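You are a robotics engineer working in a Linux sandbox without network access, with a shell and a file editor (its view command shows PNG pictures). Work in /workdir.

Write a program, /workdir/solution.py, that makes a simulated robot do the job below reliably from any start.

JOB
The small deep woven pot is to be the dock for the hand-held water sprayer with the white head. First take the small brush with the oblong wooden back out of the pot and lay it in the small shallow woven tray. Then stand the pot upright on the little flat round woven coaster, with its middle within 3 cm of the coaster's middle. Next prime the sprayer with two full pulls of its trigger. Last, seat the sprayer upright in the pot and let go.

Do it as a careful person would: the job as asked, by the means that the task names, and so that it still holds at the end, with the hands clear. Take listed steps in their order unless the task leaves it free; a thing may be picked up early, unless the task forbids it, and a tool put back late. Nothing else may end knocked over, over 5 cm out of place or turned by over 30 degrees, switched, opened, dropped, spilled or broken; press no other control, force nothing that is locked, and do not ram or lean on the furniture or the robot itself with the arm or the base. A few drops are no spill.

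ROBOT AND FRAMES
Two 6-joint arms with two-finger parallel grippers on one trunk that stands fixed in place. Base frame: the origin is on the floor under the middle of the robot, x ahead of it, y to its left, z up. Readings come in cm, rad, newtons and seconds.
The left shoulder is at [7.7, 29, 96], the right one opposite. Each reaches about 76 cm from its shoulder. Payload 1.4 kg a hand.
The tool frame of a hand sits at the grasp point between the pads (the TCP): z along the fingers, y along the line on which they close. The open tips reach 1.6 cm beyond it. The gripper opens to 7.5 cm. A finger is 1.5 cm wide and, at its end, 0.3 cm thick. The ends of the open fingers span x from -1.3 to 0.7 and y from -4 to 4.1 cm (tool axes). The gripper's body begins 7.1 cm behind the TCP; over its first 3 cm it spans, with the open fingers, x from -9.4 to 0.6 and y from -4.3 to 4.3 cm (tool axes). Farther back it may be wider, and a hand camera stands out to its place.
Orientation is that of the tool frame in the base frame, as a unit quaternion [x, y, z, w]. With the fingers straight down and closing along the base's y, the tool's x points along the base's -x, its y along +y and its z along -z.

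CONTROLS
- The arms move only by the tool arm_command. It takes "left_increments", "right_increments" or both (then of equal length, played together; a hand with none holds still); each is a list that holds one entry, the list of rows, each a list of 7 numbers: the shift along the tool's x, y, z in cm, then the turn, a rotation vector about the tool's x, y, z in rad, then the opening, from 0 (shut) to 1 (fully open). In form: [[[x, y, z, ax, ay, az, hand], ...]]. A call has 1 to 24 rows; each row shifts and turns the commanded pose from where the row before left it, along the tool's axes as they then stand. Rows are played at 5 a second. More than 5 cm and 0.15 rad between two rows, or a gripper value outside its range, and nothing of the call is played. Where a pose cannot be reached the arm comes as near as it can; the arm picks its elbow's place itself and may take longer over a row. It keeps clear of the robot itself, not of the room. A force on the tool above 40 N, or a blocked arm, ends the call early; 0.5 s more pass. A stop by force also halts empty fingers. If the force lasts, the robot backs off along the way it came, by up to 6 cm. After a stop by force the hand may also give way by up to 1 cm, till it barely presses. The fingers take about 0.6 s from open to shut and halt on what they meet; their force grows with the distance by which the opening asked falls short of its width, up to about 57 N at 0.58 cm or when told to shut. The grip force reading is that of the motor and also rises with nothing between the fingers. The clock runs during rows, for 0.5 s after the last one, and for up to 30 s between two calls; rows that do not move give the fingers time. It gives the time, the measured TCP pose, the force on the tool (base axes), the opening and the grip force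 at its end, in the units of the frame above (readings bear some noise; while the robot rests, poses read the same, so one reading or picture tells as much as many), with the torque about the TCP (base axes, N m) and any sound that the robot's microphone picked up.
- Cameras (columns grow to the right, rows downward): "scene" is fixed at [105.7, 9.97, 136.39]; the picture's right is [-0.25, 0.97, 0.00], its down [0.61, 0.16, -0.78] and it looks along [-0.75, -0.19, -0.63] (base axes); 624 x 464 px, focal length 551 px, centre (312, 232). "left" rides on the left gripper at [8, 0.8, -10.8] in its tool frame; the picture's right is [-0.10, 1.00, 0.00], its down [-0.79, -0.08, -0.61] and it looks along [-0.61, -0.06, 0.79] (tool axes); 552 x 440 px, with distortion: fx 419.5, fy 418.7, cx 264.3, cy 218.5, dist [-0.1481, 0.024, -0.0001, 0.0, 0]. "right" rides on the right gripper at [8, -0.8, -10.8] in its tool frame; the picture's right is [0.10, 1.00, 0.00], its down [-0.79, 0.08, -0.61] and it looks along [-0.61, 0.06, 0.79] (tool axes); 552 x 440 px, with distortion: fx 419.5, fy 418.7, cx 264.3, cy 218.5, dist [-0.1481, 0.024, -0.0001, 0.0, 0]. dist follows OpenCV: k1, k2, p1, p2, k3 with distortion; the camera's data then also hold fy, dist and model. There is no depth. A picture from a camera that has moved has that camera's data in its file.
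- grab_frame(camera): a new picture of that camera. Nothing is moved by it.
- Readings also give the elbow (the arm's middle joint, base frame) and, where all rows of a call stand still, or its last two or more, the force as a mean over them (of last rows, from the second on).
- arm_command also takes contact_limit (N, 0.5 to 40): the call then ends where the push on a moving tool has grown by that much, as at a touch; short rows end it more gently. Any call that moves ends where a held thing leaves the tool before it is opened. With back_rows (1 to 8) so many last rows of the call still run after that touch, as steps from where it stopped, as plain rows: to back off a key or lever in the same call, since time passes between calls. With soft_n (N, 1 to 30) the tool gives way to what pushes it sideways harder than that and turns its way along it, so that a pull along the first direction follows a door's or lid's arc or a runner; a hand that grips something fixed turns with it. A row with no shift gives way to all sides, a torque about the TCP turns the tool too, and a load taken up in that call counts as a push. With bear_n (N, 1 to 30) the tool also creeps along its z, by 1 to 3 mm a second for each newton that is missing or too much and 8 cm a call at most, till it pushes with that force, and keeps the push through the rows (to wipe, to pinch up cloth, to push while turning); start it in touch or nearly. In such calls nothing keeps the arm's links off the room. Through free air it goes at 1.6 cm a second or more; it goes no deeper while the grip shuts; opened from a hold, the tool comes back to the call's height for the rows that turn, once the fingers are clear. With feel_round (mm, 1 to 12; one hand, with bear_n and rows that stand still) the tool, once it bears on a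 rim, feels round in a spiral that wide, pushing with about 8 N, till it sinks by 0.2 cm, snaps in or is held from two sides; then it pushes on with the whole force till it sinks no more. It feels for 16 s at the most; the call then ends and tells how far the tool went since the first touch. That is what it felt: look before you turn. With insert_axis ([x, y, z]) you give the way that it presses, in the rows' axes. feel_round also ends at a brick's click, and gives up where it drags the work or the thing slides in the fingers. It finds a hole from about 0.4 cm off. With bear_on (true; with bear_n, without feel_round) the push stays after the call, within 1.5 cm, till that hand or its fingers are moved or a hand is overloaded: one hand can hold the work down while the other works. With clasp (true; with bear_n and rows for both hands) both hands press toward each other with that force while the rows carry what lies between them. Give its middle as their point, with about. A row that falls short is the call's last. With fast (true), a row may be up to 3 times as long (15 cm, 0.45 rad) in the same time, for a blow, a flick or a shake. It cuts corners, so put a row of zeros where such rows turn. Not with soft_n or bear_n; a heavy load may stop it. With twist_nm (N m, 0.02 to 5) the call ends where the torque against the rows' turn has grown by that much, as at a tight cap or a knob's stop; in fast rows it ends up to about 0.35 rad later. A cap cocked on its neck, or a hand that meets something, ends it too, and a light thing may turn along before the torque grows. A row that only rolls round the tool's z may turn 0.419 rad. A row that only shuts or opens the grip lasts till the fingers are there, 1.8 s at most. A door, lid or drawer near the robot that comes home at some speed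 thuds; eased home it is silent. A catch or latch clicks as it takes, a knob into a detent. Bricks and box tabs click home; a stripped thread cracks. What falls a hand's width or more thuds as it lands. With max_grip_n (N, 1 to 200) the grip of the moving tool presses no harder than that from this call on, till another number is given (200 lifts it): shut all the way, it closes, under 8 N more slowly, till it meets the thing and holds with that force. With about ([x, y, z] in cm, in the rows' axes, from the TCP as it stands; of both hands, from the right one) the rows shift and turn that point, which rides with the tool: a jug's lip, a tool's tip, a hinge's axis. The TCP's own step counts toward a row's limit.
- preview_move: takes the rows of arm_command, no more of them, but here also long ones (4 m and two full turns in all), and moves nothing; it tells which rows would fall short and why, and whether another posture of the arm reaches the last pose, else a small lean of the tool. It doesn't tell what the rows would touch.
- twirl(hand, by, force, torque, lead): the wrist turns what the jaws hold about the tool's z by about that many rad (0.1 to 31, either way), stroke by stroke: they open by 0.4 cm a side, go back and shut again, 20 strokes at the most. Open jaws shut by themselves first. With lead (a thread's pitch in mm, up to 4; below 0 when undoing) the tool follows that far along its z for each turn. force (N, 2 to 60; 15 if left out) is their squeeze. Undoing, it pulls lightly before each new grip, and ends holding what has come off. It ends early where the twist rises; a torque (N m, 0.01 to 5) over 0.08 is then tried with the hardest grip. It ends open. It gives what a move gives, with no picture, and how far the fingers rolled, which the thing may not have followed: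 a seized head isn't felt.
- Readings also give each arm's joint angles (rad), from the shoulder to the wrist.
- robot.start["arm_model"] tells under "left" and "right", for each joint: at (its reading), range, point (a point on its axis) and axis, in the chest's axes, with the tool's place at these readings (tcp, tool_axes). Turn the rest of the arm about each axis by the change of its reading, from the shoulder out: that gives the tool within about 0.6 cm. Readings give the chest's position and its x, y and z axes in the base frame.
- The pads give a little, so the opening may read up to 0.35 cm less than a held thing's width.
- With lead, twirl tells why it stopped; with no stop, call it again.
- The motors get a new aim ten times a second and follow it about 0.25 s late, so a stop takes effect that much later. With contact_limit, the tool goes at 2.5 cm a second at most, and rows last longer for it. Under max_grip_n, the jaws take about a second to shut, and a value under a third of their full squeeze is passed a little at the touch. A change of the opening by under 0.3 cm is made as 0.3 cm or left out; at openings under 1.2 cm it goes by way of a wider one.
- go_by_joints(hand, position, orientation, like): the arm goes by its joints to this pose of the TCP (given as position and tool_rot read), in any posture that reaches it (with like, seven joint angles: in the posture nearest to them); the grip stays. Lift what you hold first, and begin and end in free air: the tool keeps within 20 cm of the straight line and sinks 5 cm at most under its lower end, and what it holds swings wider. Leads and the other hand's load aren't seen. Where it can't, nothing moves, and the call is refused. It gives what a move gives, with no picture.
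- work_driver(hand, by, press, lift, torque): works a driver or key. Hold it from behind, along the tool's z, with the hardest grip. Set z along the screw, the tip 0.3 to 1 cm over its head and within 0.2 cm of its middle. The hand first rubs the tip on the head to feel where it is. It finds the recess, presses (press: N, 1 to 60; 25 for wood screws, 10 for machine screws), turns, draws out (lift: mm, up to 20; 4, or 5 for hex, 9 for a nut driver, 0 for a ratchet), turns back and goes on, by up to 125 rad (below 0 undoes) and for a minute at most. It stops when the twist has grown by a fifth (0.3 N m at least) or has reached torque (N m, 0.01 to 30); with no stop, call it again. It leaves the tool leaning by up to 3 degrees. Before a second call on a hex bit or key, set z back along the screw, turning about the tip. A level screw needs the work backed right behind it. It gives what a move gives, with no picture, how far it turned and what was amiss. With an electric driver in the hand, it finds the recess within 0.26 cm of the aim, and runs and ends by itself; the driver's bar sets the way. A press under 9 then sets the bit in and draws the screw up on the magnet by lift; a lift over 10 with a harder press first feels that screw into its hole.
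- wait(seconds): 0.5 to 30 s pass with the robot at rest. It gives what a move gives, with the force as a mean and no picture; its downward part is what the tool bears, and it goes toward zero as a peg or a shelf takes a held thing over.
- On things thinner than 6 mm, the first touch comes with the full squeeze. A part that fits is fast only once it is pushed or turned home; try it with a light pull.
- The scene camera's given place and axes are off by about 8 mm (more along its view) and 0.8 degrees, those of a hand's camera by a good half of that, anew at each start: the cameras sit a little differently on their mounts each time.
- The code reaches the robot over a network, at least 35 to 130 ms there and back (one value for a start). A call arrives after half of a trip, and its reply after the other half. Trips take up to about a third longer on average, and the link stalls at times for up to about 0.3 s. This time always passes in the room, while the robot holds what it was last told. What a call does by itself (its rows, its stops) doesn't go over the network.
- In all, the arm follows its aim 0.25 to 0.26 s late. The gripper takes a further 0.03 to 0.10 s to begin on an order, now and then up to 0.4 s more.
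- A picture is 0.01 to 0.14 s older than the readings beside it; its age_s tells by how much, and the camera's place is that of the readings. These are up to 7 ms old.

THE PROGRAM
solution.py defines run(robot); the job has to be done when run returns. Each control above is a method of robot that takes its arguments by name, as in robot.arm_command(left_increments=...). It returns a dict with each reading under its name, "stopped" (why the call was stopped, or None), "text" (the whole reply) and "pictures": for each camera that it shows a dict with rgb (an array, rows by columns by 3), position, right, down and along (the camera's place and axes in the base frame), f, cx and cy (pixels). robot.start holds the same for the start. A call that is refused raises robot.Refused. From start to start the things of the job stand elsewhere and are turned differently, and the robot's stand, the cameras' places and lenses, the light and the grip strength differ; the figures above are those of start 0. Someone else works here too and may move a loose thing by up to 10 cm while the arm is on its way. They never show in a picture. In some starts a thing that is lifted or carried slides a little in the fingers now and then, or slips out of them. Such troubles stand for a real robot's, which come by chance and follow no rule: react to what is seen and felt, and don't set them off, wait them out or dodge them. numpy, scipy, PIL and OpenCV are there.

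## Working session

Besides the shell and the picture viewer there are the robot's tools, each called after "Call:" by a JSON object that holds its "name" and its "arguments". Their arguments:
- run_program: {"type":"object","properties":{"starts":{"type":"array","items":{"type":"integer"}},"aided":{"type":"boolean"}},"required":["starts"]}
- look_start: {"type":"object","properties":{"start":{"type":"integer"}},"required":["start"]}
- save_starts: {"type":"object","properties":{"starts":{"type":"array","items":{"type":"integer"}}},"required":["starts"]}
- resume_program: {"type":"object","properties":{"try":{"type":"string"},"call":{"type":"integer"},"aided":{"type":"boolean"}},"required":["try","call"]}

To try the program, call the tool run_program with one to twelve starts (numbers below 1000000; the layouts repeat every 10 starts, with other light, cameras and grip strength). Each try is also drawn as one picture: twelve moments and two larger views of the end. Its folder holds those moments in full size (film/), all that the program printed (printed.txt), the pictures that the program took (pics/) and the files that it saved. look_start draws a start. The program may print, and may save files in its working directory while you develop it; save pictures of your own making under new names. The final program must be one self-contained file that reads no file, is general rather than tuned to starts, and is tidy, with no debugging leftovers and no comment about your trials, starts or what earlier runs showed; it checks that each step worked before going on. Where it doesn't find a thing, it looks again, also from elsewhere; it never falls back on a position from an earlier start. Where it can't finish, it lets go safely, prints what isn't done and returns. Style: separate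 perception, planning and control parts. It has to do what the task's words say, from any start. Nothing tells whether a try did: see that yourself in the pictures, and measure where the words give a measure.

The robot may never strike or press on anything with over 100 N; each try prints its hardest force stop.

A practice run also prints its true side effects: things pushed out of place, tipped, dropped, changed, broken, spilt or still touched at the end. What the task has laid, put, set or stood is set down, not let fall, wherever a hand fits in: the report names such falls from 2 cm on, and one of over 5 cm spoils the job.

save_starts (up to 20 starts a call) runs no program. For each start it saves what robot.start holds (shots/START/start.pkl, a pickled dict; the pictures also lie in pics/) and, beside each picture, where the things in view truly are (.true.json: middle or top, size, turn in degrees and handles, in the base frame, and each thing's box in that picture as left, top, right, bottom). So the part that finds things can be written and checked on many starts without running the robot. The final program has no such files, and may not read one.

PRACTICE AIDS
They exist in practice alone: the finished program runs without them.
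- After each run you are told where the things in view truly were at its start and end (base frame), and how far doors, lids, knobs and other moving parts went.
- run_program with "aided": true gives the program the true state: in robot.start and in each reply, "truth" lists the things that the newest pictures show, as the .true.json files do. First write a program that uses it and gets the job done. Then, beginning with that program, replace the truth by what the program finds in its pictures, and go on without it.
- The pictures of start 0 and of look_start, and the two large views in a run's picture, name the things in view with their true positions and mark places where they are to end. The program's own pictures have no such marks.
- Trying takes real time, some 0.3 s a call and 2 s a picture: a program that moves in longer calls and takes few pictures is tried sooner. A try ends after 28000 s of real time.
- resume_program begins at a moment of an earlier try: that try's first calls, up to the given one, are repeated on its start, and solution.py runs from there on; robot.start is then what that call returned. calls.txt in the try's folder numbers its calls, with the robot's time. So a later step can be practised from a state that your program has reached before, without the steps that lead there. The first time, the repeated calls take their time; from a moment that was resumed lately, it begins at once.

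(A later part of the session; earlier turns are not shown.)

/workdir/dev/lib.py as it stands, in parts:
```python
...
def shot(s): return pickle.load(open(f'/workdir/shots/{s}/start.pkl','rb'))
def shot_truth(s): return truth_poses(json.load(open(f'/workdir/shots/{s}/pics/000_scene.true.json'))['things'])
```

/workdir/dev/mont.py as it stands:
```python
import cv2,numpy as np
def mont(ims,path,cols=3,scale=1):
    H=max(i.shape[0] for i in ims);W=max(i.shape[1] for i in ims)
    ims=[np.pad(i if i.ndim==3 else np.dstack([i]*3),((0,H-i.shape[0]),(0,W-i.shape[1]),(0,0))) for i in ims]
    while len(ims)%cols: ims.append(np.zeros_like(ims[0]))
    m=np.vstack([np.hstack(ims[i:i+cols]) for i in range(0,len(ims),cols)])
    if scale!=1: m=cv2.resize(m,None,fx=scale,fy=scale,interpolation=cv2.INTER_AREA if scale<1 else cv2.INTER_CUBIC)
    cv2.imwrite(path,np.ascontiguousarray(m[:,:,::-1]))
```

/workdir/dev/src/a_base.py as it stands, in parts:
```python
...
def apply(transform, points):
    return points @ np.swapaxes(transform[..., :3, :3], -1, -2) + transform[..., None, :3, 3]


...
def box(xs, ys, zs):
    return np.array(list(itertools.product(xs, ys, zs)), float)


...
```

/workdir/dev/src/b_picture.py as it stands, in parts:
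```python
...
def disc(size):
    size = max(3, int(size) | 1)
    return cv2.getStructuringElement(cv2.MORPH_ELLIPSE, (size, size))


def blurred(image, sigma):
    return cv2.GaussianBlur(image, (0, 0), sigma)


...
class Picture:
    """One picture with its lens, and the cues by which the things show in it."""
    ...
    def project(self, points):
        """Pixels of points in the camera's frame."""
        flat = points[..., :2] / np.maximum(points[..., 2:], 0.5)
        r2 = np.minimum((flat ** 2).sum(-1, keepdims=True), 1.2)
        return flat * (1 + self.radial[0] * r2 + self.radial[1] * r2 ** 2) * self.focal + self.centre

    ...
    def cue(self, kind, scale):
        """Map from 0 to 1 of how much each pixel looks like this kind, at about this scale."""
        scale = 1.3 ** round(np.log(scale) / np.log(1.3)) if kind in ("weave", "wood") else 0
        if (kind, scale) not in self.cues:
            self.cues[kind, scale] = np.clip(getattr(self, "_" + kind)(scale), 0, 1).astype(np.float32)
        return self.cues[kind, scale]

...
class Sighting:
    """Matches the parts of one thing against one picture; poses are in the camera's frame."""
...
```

```bash
cd /workdir/dev; ls -la . src; wc -l src/*; cat src/a_base.py; cat src/b_picture.py
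```

```text
.:
total 56
drwxr-xr-x 3 agent agent 4096 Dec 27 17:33 .
drwxr-xr-x 8 agent agent 4096 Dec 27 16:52 ..
-rw-r--r-- 1 agent agent 1150 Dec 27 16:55 arm.py
-rw-r--r-- 1 agent agent  929 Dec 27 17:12 ev.py
-rw-r--r-- 1 agent agent 3788 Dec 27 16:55 explib.py
-rw-r--r-- 1 agent agent 1851 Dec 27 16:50 kin.py
-rw-r--r-- 1 agent agent 1247 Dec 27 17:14 lib.py
-rw-r--r-- 1 agent agent  542 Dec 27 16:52 mont.py
-rw-r--r-- 1 agent agent 2400 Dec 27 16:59 pnp.py
-rw-r--r-- 1 agent agent 1787 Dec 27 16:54 rect.py
drwxr-xr-x 2 agent agent 4096 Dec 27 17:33 src
-rw-r--r-- 1 agent agent  704 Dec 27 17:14 t1.py
-rw-r--r-- 1 agent agent  905 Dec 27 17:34 t2.py
-rw-r--r-- 1 agent agent  549 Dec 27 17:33 t3.py

src:
total 48
drwxr-xr-x 2 agent agent  4096 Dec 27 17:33 .
drwxr-xr-x 3 agent agent  4096 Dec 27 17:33 ..
-rw-r--r-- 1 agent agent  4830 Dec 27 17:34 a_base.py
-rw-r--r-- 1 agent agent 10841 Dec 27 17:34 b_picture.py
-rw-r--r-- 1 agent agent  4296 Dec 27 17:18 c_kin.py
-rw-r--r-- 1 agent agent 10701 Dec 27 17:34 d_world.py
  125 src/a_base.py
  209 src/b_picture.py
   71 src/c_kin.py
  188 src/d_world.py
  593 total
"""Dock a water sprayer in a woven pot.

The brush goes from the pot into the tray, the pot onto the coaster; the sprayer is primed
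with two pulls of its trigger and then seated in the pot.

Parts: geometry and shapes, perception (Picture, World), planning (Kinematics, Planner),
control (Hands) and the job itself (Job). Lengths are in cm, angles in rad.
"""
import itertools
from collections import namedtuple

import cv2
import numpy as np
from scipy.spatial import ConvexHull
from scipy.spatial.transform import Rotation

HANDS = ("left", "right")
UP = np.array([0.0, 0.0, 1.0])
TABLE_Z = 72.0
DEG = np.pi / 180


class Setback(Exception):
    """A step did not work out as planned."""


# ======================================================================================
# Geometry and shapes
# ======================================================================================

def pose(position=(0, 0, 0), rotation=np.eye(3)):
    """4 x 4 transforms; the arguments may hold many."""
    position, rotation = np.asarray(position, float), np.asarray(rotation, float)
    result = np.zeros(np.broadcast_shapes(position.shape[:-1], rotation.shape[:-2]) + (4, 4))
    result[..., :3, :3], result[..., :3, 3], result[..., 3, 3] = rotation, position, 1
    return result


def turn(axis, angle):
    """Rotation matrices about the axis "x", "y" or "z"."""
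    i, j = {"x": (1, 2), "y": (2, 0), "z": (0, 1)}[axis]
    result = np.broadcast_to(np.eye(3), np.shape(angle) + (3, 3)).copy()
    result[..., i, i] = result[..., j, j] = np.cos(angle)
    result[..., j, i], result[..., i, j] = np.sin(angle), -np.sin(angle)
    return result


def rotation_of(vector):
    return cv2.Rodrigues(np.array(vector, float))[0]


def vector_of(rotation):
    return Rotation.from_matrix(rotation).as_rotvec()


def nudge(six):
    """The transform of a shift (first three) and a rotation vector (last three)."""
    return pose(six[:3], rotation_of(six[3:]))


def apply(transform, points):
    return points @ np.swapaxes(transform[..., :3, :3], -1, -2) + transform[..., None, :3, 3]


def shifted(transform, shift):
    return pose(shift) @ transform


def yaw_of(transform):
    return np.arctan2(transform[1, 0], transform[0, 0])


def wrapped(angle, period=2 * np.pi):
    return (angle + period / 2) % period - period / 2


def gap(a, b):
    """Level distance between the origins of two transforms."""
    return np.linalg.norm((a - b)[..., :2, 3], axis=-1)


def lathe(*profile, sides=32):
    """Points of a round solid, from (radius, height) pairs."""
    a = np.linspace(0, 2 * np.pi, sides, endpoint=False)
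    return np.array([(r * c, r * s, z) for r, z in profile for c, s in zip(np.cos(a), np.sin(a))])


def box(xs, ys, zs):
    return np.array(list(itertools.product(xs, ys, zs)), float)


def slab(profile, half_width):
    """Points of a flat solid, from its outline in x and z."""
    return np.array([(x, y, z) for x, z in profile for y in (-half_width, half_width)])


# A thing is a list of convex parts; its origin lies in the middle of its foot, and its x runs
# along the brush's back or the sprayer's nozzle. The cue tells how a part shows in a picture.
Part = namedtuple("Part", "cue points")
POT_RADIUS, POT_HEIGHT = 6.1, 5.9
SHAPES = {
    "tray": [Part("weave", lathe((5.0, 0.0), (8.2, 2.05)))],
    "pot": [Part("weave", lathe((4.9, 0.0), (5.7, 1.0), (6.05, 2.6), (POT_RADIUS, 5.8)))],
    "coaster": [Part("weave", lathe((4.6, 0.2)))],
    "brush": [Part("wood", np.vstack([box((-4.1, 4.1), (-1.8, 1.8), (2.1, 3.1)),
                                      box((-4.75, 4.75), (-1.1, 1.1), (2.1, 3.1)),
                                      box((-4.3, 4.3), (-1.35, 1.35), (3.4,)),
                                      box((-4.1, 4.1), (-1.4, 1.4), (0.3,))]))],
    "sprayer": [Part("blue", lathe((1.8, 14.3), (1.8, 16.0), sides=20)),
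                Part("blue", slab([(3.15, 19.3), (3.95, 19.3), (4.65, 16.6), (3.87, 16.6)], 0.65)),
                Part("blue", slab([(3.87, 16.6), (4.65, 16.6), (4.45, 14.55), (3.85, 14.55)], 0.65)),
                Part("blue", lathe((0.75, 5.1), (0.65, 6.2), sides=12)[:, [2, 1, 0]] + 20.3 * UP),
                Part(None, box((-2.8, 5.1), (-1.1, 1.1), (19.25, 21.4))),
                Part(None, lathe((1.1, 16.0), (1.1, 19.3), sides=12)),
                Part(None, lathe((3.2, 0.0), (3.2, 11.2), (1.55, 14.3), sides=16))],
}
YAW_PERIOD = {"brush": np.pi, "sprayer": 2 * np.pi}
FULL_OPENING = 7.5


def finger(side, opening, whole=False):
    """One finger in the tool frame: its slim end, or all of it."""
    cuts = [(1.6, -0.6, 0.6, 0.2), (-0.6, -2.2, 0.62, 0.55)] + whole * [(-7.1, -7.5, 0.7, 2.7)]
    return np.vstack([box((top, bottom), (side * opening / 2, side * (opening / 2 + thick)), (z,))
                      for z, top, bottom, thick in cuts])


# ======================================================================================
# Perception
# ======================================================================================

def disc(size):
    size = max(3, int(size) | 1)
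    return cv2.getStructuringElement(cv2.MORPH_ELLIPSE, (size, size))


def blurred(image, sigma):
    return cv2.GaussianBlur(image, (0, 0), sigma)


def lookup(image, pixels):
    """Interpolated values of an image at these pixels; zero outside of it."""
    flat = np.clip(pixels, -9, 9999).reshape(-1, pixels.shape[-2], 2).astype(np.float32)
    rows = [cv2.remap(image, flat[i:i + 30000], None, cv2.INTER_LINEAR)
            for i in range(0, len(flat), 30000)]
    return np.vstack(rows).reshape(pixels.shape[:-1])


class Picture:
    """One picture with its lens, and the cues by which the things show in it."""

    def __init__(self, data):
        self.rgb = data["rgb"].astype(np.float32)
        self.focal = np.array([data["f"], data.get("fy", data["f"])])
        self.centre = np.array([data["cx"], data["cy"]]) - 0.5
        self.radial = data.get("dist", (0, 0))[:2]
        axes = np.array([data["right"], data["down"], data["along"]]).T
        self.given_pose = pose(data["position"], Rotation.from_matrix(axes).as_matrix())
        self.cues = {}

    def project(self, points):
        """Pixels of points in the camera's frame."""
        flat = points[..., :2] / np.maximum(points[..., 2:], 0.5)
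        r2 = np.minimum((flat ** 2).sum(-1, keepdims=True), 1.2)
        return flat * (1 + self.radial[0] * r2 + self.radial[1] * r2 ** 2) * self.focal + self.centre

    def scale(self, points):
        """Pixels per cm at points in the camera's frame."""
        return self.focal[0] / np.maximum(points[..., 2], 4.0)

    def cover(self, solids):
        """Mask of the pixels that these convex solids cover (points in the camera's frame)."""
        mask = np.zeros(self.rgb.shape[:2], np.uint8)
        for points in solids:
            if points[:, 2].max() > 1:
                hull = cv2.convexHull(np.round(self.project(points)).astype(np.int32))
                cv2.fillConvexPoly(mask, hull, 1)
        return mask

    def cue(self, kind, scale):
        """Map from 0 to 1 of how much each pixel looks like this kind, at about this scale."""
        scale = 1.3 ** round(np.log(scale) / np.log(1.3)) if kind in ("weave", "wood") else 0
        if (kind, scale) not in self.cues:
            self.cues[kind, scale] = np.clip(getattr(self, "_" + kind)(scale), 0, 1).astype(np.float32)
        return self.cues[kind, scale]

    def _weave(self, scale):
        grey = np.log(blurred(self.rgb.mean(2), max(0.5, 0.04 * scale)) + 8)
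        kernel = disc(max(7, 0.8 * scale))
        ripple = (cv2.morphologyEx(grey, cv2.MORPH_CLOSE, kernel)
                  - cv2.morphologyEx(grey, cv2.MORPH_OPEN, kernel))
        return (blurred(ripple, max(0.8, 0.06 * scale)) - 0.14) / 0.26

    def _wood(self, scale):
        colour = np.log(blurred(self.rgb, max(0.7, 0.04 * scale)) + 15)
        red = colour[..., 0] - colour[..., 1]
        warm = np.clip((red - np.median(red) - 0.06) / 0.12, 0, 1) * (1 - self.cue("weave", scale))
        return cv2.morphologyEx(warm, cv2.MORPH_OPEN, disc(0.7 * scale))

    def _blue(self, _):
        colour = blurred(self.rgb, 0.6)
        colour = colour / np.median(colour.reshape(-1, 3) / (colour.mean(2).reshape(-1, 1) + 1), axis=0)
        return ((colour[..., 2] - colour[..., 0]) / (colour[..., 2] + 15) - 0.15) / 0.3

    def _dark(self, _):
        return (5.5 - np.log(blurred(self.rgb[..., 0], 0.6) + 8)) / 3


def outline(pixels, count):
    """Evenly spaced samples on the convex outline of projected points (many sets at once).

    Gives the two point indices between which each sample lies, its share of the way from the
    first to the second, its pixel and the outward normal.
    """
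    angles = np.linspace(0, 2 * np.pi, count, endpoint=False) + 0.01
    corners = np.argmax(pixels @ np.array([np.cos(angles), np.sin(angles)]), axis=-2)
    starts = np.take_along_axis(pixels, corners[..., None], -2)
    steps = np.roll(starts, -1, -2) - starts
    lengths = np.linalg.norm(steps, axis=-1) + 1e-9
    ends = np.cumsum(lengths, -1)
    way = (np.arange(count) + 0.5) / count * ends[..., -1:]
    side = (way[..., None] > ends[..., None, :]).sum(-1)
    first, second, length, end = (np.take_along_axis(a, side, -1)
                                  for a in (corners, np.roll(corners, -1, -1), lengths, ends))
    start, step = (np.take_along_axis(a, side[..., None], -2) for a in (starts, steps))
    share = 1 - (end - way) / length
    normal = step[..., ::-1] * (1, -1) / length[..., None]
    return first, second, share, start + share[..., None] * step, normal


# The fitted numbers; the measurement as information matrix and vector; the share of the whole
# outline, and of the outline in view, that has an edge in the picture.
Match = namedtuple("Match", "numbers matrix vector of_whole of_view")


class Sighting:
    """Matches the parts of one thing against one picture; poses are in the camera's frame."""

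    PROBE = {"weave": 0.7, "wood": 0.6, "blue": 0.3, "dark": 0.15}   # cm either side of an outline
    CONTRAST = {"weave": 0.35, "wood": 0.3, "blue": 0.35, "dark": 0.06}

    def __init__(self, picture, parts, hidden, near):
        self.picture, self.all_parts = picture, parts
        self.parts = [p for p in parts if p.cue]
        self.kind = self.parts[0].cue
        self.middle = self.parts[0].points.mean(0)[None]
        self.seen = np.ones(picture.rgb.shape[:2], np.float32) - hidden
        self.cue = picture.cue(self.kind, float(picture.scale(apply(near, self.middle))[0]))

    def scale(self, place):
        return self.picture.scale(apply(place, self.middle))[..., 0]

    def fill(self, places):
        """How much the middle of the first part looks like the thing at each pose; a cheap test."""
        points = self.parts[0].points
        core = self.middle + np.abs(points - self.middle).max(0)[[1, 1, 2]] * lathe((0.7, 0.3), sides=6)
        return lookup(self.cue * self.seen, self.picture.project(apply(places, core))).mean(-1)

    def score(self, places, parts=None):
        """Contrast across the outline at each pose (to 1), and the share of the outline in view."""
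        reach = np.maximum(self.PROBE[self.kind] * self.scale(places), 1.5)[..., None, None]
        contrast, shown = [], []
        for part in self.parts[:parts]:
            *_, pixel, normal = outline(self.picture.project(apply(places, part.points)), 24)
            inner, outer = pixel - reach * normal, pixel + reach * normal
            seen = lookup(self.seen, inner) * lookup(self.seen, outer)
            contrast.append(seen * (lookup(self.cue, inner) - lookup(self.cue, outer)))
            shown.append(seen)
        return np.mean(contrast, axis=(0, -1)), np.mean(shown, axis=(0, -1))

    def edges(self, place, search):
        """Outline points, their normals, their edges in the picture, and how many are in view."""
        scale = float(self.scale(place))
        width = int(max(3, self.PROBE[self.kind] * scale))
        reach = int(max(5, 2 * search * scale))
        offsets = 0.5 * (np.arange(-reach - width, reach + width) + 0.5)
        found, in_view = [], 0
        for part in self.parts:
            first, second, share, _, normal = outline(self.picture.project(apply(place, part.points)), 60)
            points = part.points[first] + share[:, None] * (part.points[second] - part.points[first])
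            pixel = self.picture.project(apply(place, points))
            probes = pixel[:, None] + offsets[:, None] * normal[:, None]
            sums = np.pad(np.cumsum(lookup(self.cue, probes), 1), ((0, 0), (1, 0)))
            step = (2 * sums[:, width:-width] - sums[:, :-2 * width] - sums[:, 2 * width:]) / width
            best = np.argmax(step - 0.05 * np.linspace(-1, 1, 2 * reach + 1) ** 2, axis=1)
            edge = pixel + 0.5 * (best - reach)[:, None] * normal
            across = np.array([-0.5, 0, 0.5])[:, None] * width * normal[:, None]
            shown = (lookup(self.seen, pixel[:, None] + across).min(1) > 0.9) & ~self.screened(part, place, points)
            good = (shown & (step.max(1) > self.CONTRAST[self.kind]) & (best > 0) & (best < 2 * reach)
                    & (lookup(self.seen, edge[:, None] + across).min(1) > 0.9))
            found.append((points[good], normal[good], edge[good]))
            in_view += shown.sum()
        return *(np.vstack(column) for column in zip(*found)), in_view

    def screened(self, part, place, points):
        """Which points of a part lie behind, or at the joint with, another part of the thing."""
        eye = np.linalg.inv(place)[:3, 3]
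        rays = (eye - points) / np.linalg.norm(eye - points, axis=1, keepdims=True)
        way = points[:, None] + np.arange(0, 8, 0.5)[:, None] * rays[:, None]
        result = np.zeros(len(points), bool)
        for other in self.all_parts:
            if other is not part:
                faces = ConvexHull(other.points).equations
                result |= ((way @ faces[:, :3].T + faces[:, 3]).max(-1) < 0.08).any(1)
        return result

    def fit(self, place_of, mean, covariance, free, place, searches=(0.8, 0.6, 0.45, 0.35, 0.35)):
        """Refines the numbers from which place_of gives the pose, under a Gaussian prior.

        Only the numbers listed in free bear on the pose. Gives a Match, or None.
        """
        numbers, prior = mean.copy(), np.linalg.inv(covariance)
        for search in searches:
            points, normal, edge, in_view = self.edges(place, search)
            if len(points) < 8:
                return None
            noise = 0.7 + {"weave": 0.07, "wood": 0.06}.get(self.kind, 0.01) * float(self.scale(place))

            def misses(at):
                return ((edge - self.picture.project(apply(place_of(at), points))) * normal).sum(1)

            for _ in range(4 if search == searches[0] else 2):
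                miss = misses(numbers)
                slope = np.zeros((len(miss), len(numbers)))
                for i in free:
                    slope[:, i] = (miss - misses(numbers + 1e-4 * (np.arange(len(numbers)) == i))) / 1e-4
                spread = max(noise, 1.5 * np.median(np.abs(miss)))
                weight = 0.2 / noise ** 2 / (1 + (miss / spread) ** 2) ** 2
                matrix = slope.T @ (weight[:, None] * slope)
                vector = slope.T @ (weight * (miss + slope @ numbers))
                numbers = np.linalg.solve(prior + matrix, prior @ mean + vector)
            place = place_of(numbers)
        matched = (np.abs(misses(numbers)) < 2 * noise).sum()
        return Match(numbers, matrix, vector, matched / (60 * len(self.parts)), matched / in_view)
```

```bash
cd /workdir/dev; cat src/c_kin.py; cat src/d_world.py; cat lib.py; cat t2.py
```

```text
class Kinematics:
    """Closed-form model of one arm, measured off the robot's own arm model.

    A posture holds the arm's bearing, its shoulder, elbow and wrist angles, and the hand's
    swing and roll.
    """

    # Balls (x, y, z, radius) in the tool frame that enclose the hand behind its fingers.
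    HAND = np.array([(x, y, -8.8, 2.6) for x in (-1.0, -4.4, -7.6) for y in (-4.4, 0, 4.4)]
                    + [(-4.4, 0, z, 3.6) for z in (-12.5, -16, -19.5)]
                    + [(1.5, 0, -12.3, 1.5), (5.0, 0, -12.1, 1.5), (8.7, 0.7, -11.8, 1.4), (8.7, -0.7, -11.8, 1.4)])

    def __init__(self, model, chest):
        joints = [i for i, axis in enumerate(model["axis"]) if np.any(axis)]
        at, ranges, point, axis = (np.array(model[key])[joints] for key in ("at", "range", "point", "axis"))
        ahead = np.cross(axis[1], UP)
        wrist = point[5] + axis[5] * ((point[4] - point[5]) @ axis[5])
        chain = np.array([complex(p[2], (p - point[0]) @ ahead) for p in (*point[1:4], wrist)])
        self.base = np.array([*point[0][:2], 0]) + chest
        self.shoulder, self.links = chain[0], np.abs(np.diff(chain))
        self.wrist = np.array(model["tool_axes"]) @ (wrist - model["tcp"])
        self.straight = at[2] - np.diff(np.angle(np.diff(chain)))[0]
        half = np.diff(ranges)[:, 0] / 2
        self.limits = np.array([(-1.6, 1.6), ranges[1], (self.straight, ranges[2, 1]), ranges[3],
                                (-half[4], half[4]), (-half[5], half[5])])

    def bearing(self, place):
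        return np.arctan2(place[..., 1, 3] - self.base[1], place[..., 0, 3] - self.base[0])

    def joints(self, posture):
        """Shoulder, elbow and the two wrist points."""
        slopes = np.cumsum(posture[..., 1:4], -1) - (0, self.straight, 0)
        chain = np.cumsum(self.links * np.exp(1j * slopes), -1)
        chain = self.shoulder + np.concatenate([0 * chain[..., :1], chain], -1)
        bearing = posture[..., :1]
        return self.base + np.stack([chain.imag * np.cos(bearing), chain.imag * np.sin(bearing), chain.real], -1)

    def tool(self, posture):
        rotation = (turn("z", posture[..., 0]) @ turn("y", posture[..., 1:4].sum(-1))
                    @ turn("x", posture[..., 4]) @ turn("z", posture[..., 5]))
        return pose(self.joints(posture)[..., 3, :] - rotation @ self.wrist, rotation)

    def posture(self, tool):
        """The posture for a tool pose, and its slack: about how many cm are left to any limit."""
        wrist = apply(tool, self.wrist[None])[..., 0, :] - self.base
        bearing = np.arctan2(wrist[..., 1], wrist[..., 0])
        m = turn("z", -bearing) @ tool[..., :3, :3]
        slope = wrapped(np.arctan2(m[..., 0, 2], m[..., 2, 2]) - 2) + 2
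        upper, fore, last = self.links
        span = (wrist[..., 2] + 1j * np.hypot(wrist[..., 0], wrist[..., 1])
                - self.shoulder - last * np.exp(1j * slope))
        bend = np.arccos(np.clip((np.abs(span) ** 2 - upper ** 2 - fore ** 2) / (2 * upper * fore), -1, 1))
        lean = np.angle(span) - np.angle(upper + fore * np.exp(1j * bend))
        posture = np.stack([bearing, lean, bend + self.straight, slope - lean - bend - self.straight,
                            -np.arcsin(np.clip(m[..., 1, 2], -1, 1)), np.arctan2(m[..., 1, 0], m[..., 1, 1])], -1)
        room = 15 * np.minimum(posture - self.limits[:, 0], self.limits[:, 1] - posture)
        return posture, np.minimum(room.min(-1), upper + fore - np.abs(span))

    def balls(self, posture, opening=FULL_OPENING):
        """Centres and radii of balls that enclose fingers, hand and arm, in this order."""
        fingers = [(x, side * (opening / 2 + y), z, radius) for side in (-1, 1) for x, y, z, radius in
                   ((0, 0.2, 1.0, 0.7), (-0.7, 0.3, -0.8, 1.3), (-1.3, 0.7, -3.3, 1.9), (-2, 1.2, -6, 2.4))]
        hand = np.vstack([fingers, self.HAND])
        joints = self.joints(posture)
        shares = np.array([0, 0.25, 0.5, 0.75])[:, None, None]
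        arm = joints[..., None, :3, :] * (1 - shares) + joints[..., None, 1:, :] * shares
        arm = arm.reshape(posture.shape[:-1] + (-1, 3))
        return (np.concatenate([apply(self.tool(posture), hand[:, :3]), arm], -2),
                np.concatenate([hand[:, 3], np.full(arm.shape[-2], 4.2)]))


class World:
    """Where the things and the hands truly are: one Kalman filter over all pictures.

    Beside each thing's place and yaw it keeps the errors of the scene camera, of each hand
    camera's mount, and of each hand's read pose (a lasting part and one that drifts as the arm
    moves).
    """

    SPREAD = {"scene": [0.9, 0.9, 1.4] + 3 * [0.8 * DEG], "mount": 3 * [0.45] + 3 * [0.45 * DEG],
              "bias": 3 * [0.3] + 3 * [2.5 * DEG], "drift": 3 * [0.4] + 3 * [1.0 * DEG],
              "thing": [6.0, 6.0, 0.5]}
    AREA = ((24, 86), (-46, 46))

    def __init__(self, start):
        keys = ([("scene", None)] + list(itertools.product(("mount", "bias", "drift"), HANDS))
                + [("thing", name) for name in SHAPES])
        spreads = [self.SPREAD[kind] for kind, _ in keys]
        ends = np.cumsum([len(s) for s in spreads])
        self.slot = {key: np.arange(end - len(s), end) for key, s, end in zip(keys, spreads, ends)}
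        self.numbers, self.covariance = np.zeros(ends[-1]), np.diag(np.concatenate(spreads) ** 2)
        self.arms = {h: Kinematics(start["arm_model"][h], np.array(start["chest position"])) for h in HANDS}
        self.known, self.held = set(), {}
        self.read, self.opening, self.posture = {}, {}, {}
        self.take_readings(start)
        self.mount = {h: np.linalg.inv(self.read[h]) @ Picture(start["pictures"][h]).given_pose for h in HANDS}

    # ---- what is believed ----

    def place(self, name, numbers=None):
        x, y, yaw = (self.numbers if numbers is None else numbers)[self.slot["thing", name]]
        return pose((x, y, TABLE_Z + {"brush": 0.35}.get(name, 0.0)), turn("z", yaw))

    def hand_error(self, hand, numbers=None):
        """Takes the tool frame as it is read to the true one."""
        numbers = self.numbers if numbers is None else numbers
        return nudge(numbers[self.slot["bias", hand]] + numbers[self.slot["drift", hand]])

    def tool(self, hand, numbers=None):
        return self.read[hand] @ self.hand_error(hand, numbers)

    def lens(self, hand, numbers=None):
        """The hand camera in the tool frame."""
        return self.mount[hand] @ nudge((self.numbers if numbers is None else numbers)[self.slot["mount", hand]])

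    def eye(self, camera, picture, numbers):
        if camera == "scene":
            return picture.given_pose @ nudge(numbers[self.slot["scene", None]])
        return self.tool(camera, numbers) @ self.lens(camera, numbers)

    def take_readings(self, reply):
        for hand in HANDS:
            self.read[hand] = pose(reply[hand + "_position"], Rotation.from_quat(reply[hand + "_tool_rot"]).as_matrix())
            self.opening[hand] = reply[hand + "_opening"]
            posture = self.arms[hand].posture(self.read[hand])[0]
            keep = np.exp(-np.linalg.norm(posture - self.posture.get(hand, posture)) / 2.5)
            self.posture[hand] = posture
            self.numbers[self.slot["drift", hand]] *= keep
            self.covariance = self.loosened(("drift", hand), keep)

    def loosened(self, key, keep=0.0):
        """The covariance with only this share of what is known about one slot kept."""
        slot, result = self.slot[key], self.covariance.copy()
        result[slot] *= keep
        result[:, slot] *= keep
        result[slot, slot] += (1 - keep ** 2) * np.square(self.SPREAD[key[0]])
        return result

    def expect(self, name, place):
        """A thing has been put about here."""
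        self.numbers[self.slot["thing", name]] = (*place[:2, 3], yaw_of(place))
        self.covariance = self.loosened(("thing", name))
        self.known.add(name)

    # ---- what pictures add ----

    def hidden(self, camera, picture, name):
        """Pixels in which the robot or another thing may hide this thing."""
        eye = self.eye(camera, picture, self.numbers)
        to_camera = np.linalg.inv(eye)
        mask = np.zeros(picture.rgb.shape[:2], np.uint8)
        distance = gap(eye, self.place(name)) if name in self.known else np.inf
        for hand in HANDS:
            tool = to_camera @ self.tool(hand)
            if hand == camera:
                mask |= self.own_fingers(hand, picture)
            else:
                centres, radii = self.arms[hand].balls(self.posture[hand], self.opening[hand])
                for centre, radius in zip(apply(to_camera, centres), radii):
                    if centre[2] > 6 and np.abs(centre[:2]).max() < centre[2]:
                        pixel = tuple(int(v) for v in picture.project(centre))
                        cv2.circle(mask, pixel, int((radius + 0.7) * picture.scale(centre)), 1, -1)
            if hand in self.held:
                other, grip = self.held[hand]
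                mask |= picture.cover([apply(tool @ grip, part.points) for part in SHAPES[other]])
        lowest = SHAPES[name][0].points[:, 2].min()
        for other in self.known - {name, "coaster"}:
            place = to_camera @ self.place(other)
            if SHAPES[other][-1].points[:, 2].max() > lowest and gap(eye, self.place(other)) < distance + 4:
                cover = picture.cover([apply(place, part.points) for part in SHAPES[other]])
                if (name, other) == ("brush", "pot"):
                    cover &= 1 - picture.cover([apply(place, lathe((POT_RADIUS - 0.4, POT_HEIGHT)))])
                mask |= cv2.dilate(cover, disc(0.8 * picture.scale(place[:3, 3])))
        return mask

    def own_fingers(self, hand, picture):
        solids = [finger(side, self.opening[hand], whole=True) for side in (-1, 1)]
        solids.append(box((-9.4, 0.8), (-7, 7), (-7.0, -7.6)))
        return cv2.dilate(picture.cover([apply(np.linalg.inv(self.lens(hand)), s) for s in solids]), disc(9))

    def updated(self, mean, covariance, match):
        """Mean and covariance after a measurement, and how badly it agrees with this prior."""
        prior = np.linalg.inv(covariance)
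        covariance = np.linalg.inv(prior + match.matrix)
        best = covariance @ (prior @ mean + match.vector)
        away = best - match.numbers
        misfit = ((best - mean) @ prior @ (best - mean) + away @ match.matrix @ away
                  + 2 * away @ (match.matrix @ match.numbers - match.vector))
        return best, covariance, misfit

    def see_fingers(self, hand, picture):
        """Finds how the camera sits on its mount, from the ends of the open fingers."""
        def place_of(numbers):
            return np.linalg.inv(self.lens(hand, numbers))

        place = place_of(self.numbers)
        parts = [Part("dark", finger(side, self.opening[hand])) for side in (-1, 1)]
        sighting = Sighting(picture, parts + [Part(None, box((-3, 1), (-6, 6), (-0.45, -0.7)))], 0, place)
        steps = np.arange(-1.3, 1.31, 0.1)
        places = shifted(place, np.array(list(itertools.product(steps, steps, (-0.8, -0.4, 0, 0.4, 0.8)))))
        match = sighting.fit(place_of, self.numbers, self.covariance, self.slot["mount", hand],
                             places[np.argmax(sighting.score(places)[0])], (0.2, 0.12, 0.1))
        self.last = dict(match=match)
        if match is None or match.of_view < 0.7:
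            return False
        self.numbers, self.covariance, _ = self.updated(self.numbers, self.covariance, match)
        return True

    def search(self, sighting, name, to_camera, heights, radius):
        """The pose on the table that matches the picture best."""
        step = 0.6 if name in YAW_PERIOD else 1.0
        middle = self.place(name)[:3, 3]
        spans = [(c - radius, c + radius) for c in middle[:2]] if radius else self.AREA
        levels = np.arange(-round(heights / step), round(heights / step) + 1) * step
        spots = np.stack(np.meshgrid(*(np.arange(a, b, step) for a, b in spans), middle[2] + levels), -1)
        places = pose(spots.reshape(-1, 3))
        places = places[np.argsort(-sighting.fill(to_camera @ places), kind="stable")[:3000]]
        if name in YAW_PERIOD:
            if name == "sprayer":
                places = places[np.argsort(-sighting.score(to_camera @ places, parts=1)[0])]
            yaws = np.arange(0, YAW_PERIOD[name], 10 * DEG)
            places = (places[:250 if name == "brush" else 80, None] @ pose(rotation=turn("z", yaws))).reshape(-1, 4, 4)
        for finer in (0.5, 0.25):
            score = sighting.score(to_camera @ places)[0] - 0.02 * np.abs(places[:, 2, 3] - middle[2])
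            best = places[np.argsort(-score)[:12]]
            shifts = finer * step * np.array(list(itertools.product((-1, 0, 1), (-1, 0, 1), (-1, 0, 1) if heights else (0,))))
            places = shifted(best[:, None], shifts).reshape(-1, 4, 4)
        return places[np.argmax(sighting.score(to_camera @ places)[0])]

    def see(self, camera, picture, name, radius=13.0):
        """Looks for one standing thing in a picture, near its last place if it has one."""
        def place_of(numbers):
            return np.linalg.inv(self.eye(camera, picture, numbers)) @ self.place(name, numbers)

        key, known = ("thing", name), name in self.known
        to_camera = np.linalg.inv(self.eye(camera, picture, self.numbers))
        near = self.place(name) if known else pose((*np.mean(self.AREA, 1), TABLE_Z))
        sighting = Sighting(picture, SHAPES[name], self.hidden(camera, picture, name), to_camera @ near)
        found = self.search(sighting, name, to_camera, 0.0 if camera == "scene" else 3.0, radius if known else None)
        errors = [("scene", None)] if camera == "scene" else [(kind, camera) for kind in ("mount", "bias", "drift")]
        free = np.concatenate([self.slot[k] for k in errors + [key]])
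        yaw = self.numbers[self.slot[key][2]]
        anew, loose = self.numbers.copy(), self.loosened(key)
        anew[self.slot[key]] = (*found[:2, 3], yaw + wrapped(yaw_of(found) - yaw, YAW_PERIOD.get(name, 1e-9)))
        found = pose(found[:3, 3], self.place(name, anew)[:3, :3])
        match = sighting.fit(place_of, anew, loose, free if name in YAW_PERIOD else free[:-1], to_camera @ found)
        self.last = dict(match=match, found=to_camera @ found, place=place_of(match.numbers) if match else None)
        if match is None or match.of_whole < 0.2 or match.of_view < 0.55:
            return False
        self.covariance[self.slot[key], self.slot[key]] += np.square([0.1, 0.1, 0.5 * DEG])
        moved, stayed = self.updated(anew, loose, match), self.updated(self.numbers, self.covariance, match)
        self.last["chi"] = stayed[2], moved[2]
        if moved[2] > 30:
            return False
        self.numbers, self.covariance, _ = stayed if known and stayed[2] < moved[2] + 12 else moved
        self.known.add(name)
        return True
import glob,pickle,json,sys,os,time
for _f in sorted(glob.glob('/workdir/dev/src/*.py')): exec(compile(open(_f).read(),_f,'exec'))
from mont import mont
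np.set_printoptions(precision=2,suppress=True,linewidth=200)
NAMES={'small bristle brush':'brush','small woven tray':'tray','woven pot':'pot','woven coaster':'coaster','water sprayer':'sprayer'}
def truth_poses(T):
    o={}
    for t in T:
        if t['name'] in NAMES and 'centre' in t:
            n=NAMES[t['name']]; y=t['yaw']*DEG+(np.pi if n=='sprayer' else 0)
            o[n]=pose([*t['centre'][:2],t['foot_top_z'][0]],turn('z',y))
    return o
def draw(im,pic,parts,place,col=(0,255,0),k=2):
    for p in parts:
        if p.cue:
            h=cv2.convexHull(np.round(((pic.project(apply(place,p.points))+.5)*k-.5)*16).astype(np.int32))
            cv2.polylines(im,[h],True,col,1,cv2.LINE_AA,4)
def big(pic,k=2): return cv2.resize(pic.rgb.astype(np.uint8),None,fx=k,fy=k,interpolation=cv2.INTER_CUBIC)
def tcp(r,h): return pose(r[h+'_position'],Rotation.from_quat(r[h+'_tool_rot']).as_matrix())
def shot(s): return pickle.load(open(f'/workdir/shots/{s}/start.pkl','rb'))
def shot_truth(s): return truth_poses(json.load(open(f'/workdir/shots/{s}/pics/000_scene.true.json'))['things'])
from lib import *
rng=range(int(sys.argv[1]),int(sys.argv[2])); E={n:[] for n in SHAPES}
for s in rng:
    d=shot(s); T=shot_truth(s); w=World(d); pic=Picture(d['pictures']['scene']); t0=time.time(); o=f'{s:3d}';bad=0;es={}
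    for n in ('sprayer','tray','pot','coaster','brush'):
        if n=='brush': w.expect('brush',w.place('pot'))
        ok=w.see('scene',pic,n,3); l=w.last; m=l['match']
        e=(w.place(n)-T[n])[:2,3]; ye=wrapped(yaw_of(w.place(n))-yaw_of(T[n]),YAW_PERIOD.get(n,1e-9))/DEG
        o+=f" | {n[:3]} {'' if ok else 'XXX'}{m and m.of_whole or 0:.2f}/{m and m.of_view or 0:.2f} {e[0]:4.1f} {e[1]:4.1f}"+(f' {ye:3.0f}' if n in YAW_PERIOD else '')
        bad|=(not ok) or abs(ye)>6 or m.of_view<.7
        es[n]=np.r_[e,ye]
    for n in es: E[n].append(es[n]-np.r_[es['pot'][:2],0])
    if bad: print(o,f'{time.time()-t0:.1f}s')
for n in E: print(n,np.median(E[n],0),np.std(E[n],0))
```

```bash
cd /workdir/dev; python - <<'E'
import re
p='src/b_picture.py'; s=open(p).read()
s=s.replace('''        kernel = disc(max(7, 0.8 * scale))''','''        kernel = disc(max(5, 0.8 * scale))''')
s=s.replace('''        return (blurred(ripple, max(0.8, 0.06 * scale)) - 0.14) / 0.26''','''        return (ripple - 0.12) / 0.35''')
s=s.replace('''        warm = np.clip((red - np.median(red) - 0.06) / 0.12, 0, 1) * (1 - self.cue("weave", scale))''','''        warm = np.clip((red - np.median(red) - 0.06) / 0.12, 0, 1) * (1 - self.cue("weave", scale))''')
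open(p,'w').write(s)
p='src/a_base.py'; s=open(p).read()
s=s.replace('''                                      box((-4.3, 4.3), (-1.35, 1.35), (3.4,)),
                                      box((-4.1, 4.1), (-1.4, 1.4), (0.3,))]))],''','''                                      box((-4.3, 4.3), (-1.35, 1.35), (3.4,))]))],''')
open(p,'w').write(s)
E
time python t2.py 0 60; cat t3.py
```

```text
  9 | spr 0.52/0.91 -0.0  1.1   1 | tra 0.97/0.97  0.6  0.9 | pot 0.90/0.90  0.8  0.9 | coa 0.98/0.98  0.6  0.9 | bru 0.50/0.67  0.2  0.9   1 0.5s
 11 | spr 0.43/0.87 -0.3  0.1  -0 | tra 0.97/0.97  0.3  0.1 | pot XXX0.50/0.50 -38.1 -1.0 | coa 0.93/0.93 -0.2  0.3 | bru XXX0.00/0.00 -38.1 -1.0 -90 0.5s
 13 | spr 0.45/0.88 -0.7 -0.5  -1 | tra 0.88/0.88 -0.6 -1.1 | pot 0.72/0.72 -0.4 -0.7 | coa 0.98/0.98 -0.4 -0.7 | bru 0.57/0.63 -1.2 -0.7   2 0.7s
 20 | spr 0.49/0.89  1.7 -0.3   0 | tra 0.95/0.95  2.2 -0.3 | pot 0.73/0.73  2.5 -0.3 | coa 0.95/0.95  2.5 -0.5 | bru 0.55/0.65  2.0 -0.4   2 0.6s
 21 | spr 0.54/0.91 -1.2 -0.5  -1 | tra 0.95/0.95 -0.3 -0.9 | pot 0.55/0.55 -0.3 -1.0 | coa 1.00/1.00 -0.3 -0.7 | bru 0.48/0.71 -1.0 -0.4  -0 0.7s
 22 | spr 0.42/0.73 -0.8  0.5  -0 | tra 0.97/0.97 -0.0  0.2 | pot 0.65/0.65  0.4  0.2 | coa 1.00/1.00  0.1  0.2 | bru 0.50/0.65 -0.6  0.5   2 0.7s
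 24 | spr 0.43/0.74 -1.1  0.2   1 | tra 0.90/0.90  0.4 -0.1 | pot 0.73/0.73  0.2 -0.2 | coa 1.00/1.00 -0.0 -0.0 | bru 0.52/0.69 -0.6 -0.2   3 0.6s
 26 | spr 0.55/0.94 -0.6  0.1   2 | tra 1.00/1.00  1.1  0.6 | pot 0.78/0.78  1.0  0.3 | coa 0.92/0.92  0.5  0.5 | bru 0.50/0.70  0.4  0.1   4 0.5s
 33 | spr 0.43/0.74 -0.6  1.2   1 | tra 1.00/1.00  0.5  1.1 | pot 0.68/0.68  0.4  0.9 | coa 1.00/1.00 -0.0  1.3 | bru 0.50/0.67 -0.5  1.2   2 0.5s
 38 | spr 0.53/0.94 -1.6 -0.3   1 | tra 0.93/0.93 -0.6 -0.3 | pot 0.63/0.66 -0.5 -0.1 | coa 0.93/0.93 -0.7 -0.2 | bru 0.52/0.67 -1.2 -0.5   2 0.5s
 40 | spr 0.55/0.93 -1.6  1.1  -0 | tra 0.92/0.92 -0.7  0.8 | pot 0.75/0.75 -0.4  0.8 | coa 1.00/1.00 -0.5  1.3 | bru 0.50/0.65 -1.2  1.0   2 0.7s
 43 | spr 0.31/0.56 -1.4 -0.8   1 | tra 0.98/0.98 -0.1 -0.8 | pot 0.82/0.82 -0.4 -1.0 | coa 1.00/1.00 -1.0 -0.3 | bru 0.58/0.80 -1.0 -0.6   8 0.7s
 44 | spr 0.40/0.68 -1.4 -0.7   0 | tra 0.82/0.82  0.0 -1.0 | pot XXX0.53/0.53 -47.0 10.2 | coa 1.00/1.00 -0.4 -0.5 | bru XXX0.00/0.00 -47.0 10.2 -90 0.5s
 50 | spr 0.57/0.93 -2.4  0.7   2 | tra 0.77/0.77 -0.8  0.5 | pot 0.67/0.67 -0.9  0.6 | coa 1.00/1.00 -0.8  1.0 | bru 0.45/1.00 -1.7  0.3   5 0.5s
 53 | spr 0.54/0.90 -1.8 -0.0   3 | tra 0.93/0.93 -0.2 -0.3 | pot 0.55/0.55 -0.6 -0.3 | coa 1.00/1.00 -0.9  0.1 | bru 0.48/0.78 -1.5 -0.2   5 0.6s
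 56 | spr 0.51/0.88 -0.6 -0.3   1 | tra 0.88/0.88  0.7 -0.5 | pot 0.58/0.58  0.6 -0.2 | coa 1.00/1.00  0.4 -0.2 | bru 0.50/0.64 -0.3 -0.5   4 0.6s
 57 | spr 0.31/0.59  0.7  2.4  -4 | tra 0.98/0.98  0.7  1.4 | pot 0.63/0.63  0.5  1.2 | coa 0.97/0.97  1.0  2.0 | bru 0.60/0.84  1.0  1.9   3 0.5s
tray [-0.14  0.06  0.  ] [7.73 1.46 0.  ]
pot [ 0.  0. -0.] [0. 0. 0.]
coaster [-0.29  0.08 -0.  ] [7.66 1.43 0.  ]
brush [-0.49  0.05  1.72] [ 0.36  0.26 16.56]
sprayer [-1.06  0.15  0.04] [7.71 1.48 1.28]
from lib import *
ims=[]
for s,n in [(0,'brush'),(19,'brush'),(11,'pot'),(21,'sprayer'),(8,'sprayer'),(22,'sprayer')]:
    d=shot(s); T=shot_truth(s); pic=Picture(d['pictures']['scene']); tc=np.linalg.inv(pic.given_pose)
    pl=tc@T[n]; si=Sighting(pic,SHAPES[n],np.zeros(pic.rgb.shape[:2]),pl)
    c=pic.project(apply(pl,si.middle))[0]
    for im in (pic.rgb,si.cue*255):
        ims.append(cv2.resize(cv2.getRectSubPix(im.astype(np.uint8),(110,100),tuple(map(float,c))),None,fx=4,fy=4,interpolation=cv2.INTER_NEAREST))
mont(ims,'../view/a.png',4)
real	0m37.969s
user	0m30.467s
sys	0m3.954s
```

```bash
cd /workdir/dev; cat > t3.py <<'E'
from lib import *
ims=[]
for s,n in [(11,'pot'),(44,'pot'),(21,'pot'),(53,'pot'),(13,'brush'),(43,'brush')]:
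    d=shot(s); T=shot_truth(s); pic=Picture(d['pictures']['scene']); tc=np.linalg.inv(pic.given_pose)
    pl=tc@T[n]; si=Sighting(pic,SHAPES[n],np.zeros(pic.rgb.shape[:2]),pl)
    c=pic.project(apply(pl,si.middle))[0]
    for im in (pic.rgb,si.cue*255):
        ims.append(cv2.resize(cv2.getRectSubPix(im.astype(np.uint8),(110,100),tuple(map(float,c))),None,fx=3.5,fy=3.5,interpolation=cv2.INTER_NEAREST))
mont(ims,'../view/a.png',4)
E
python t3.py
```

```text
(no output)
```

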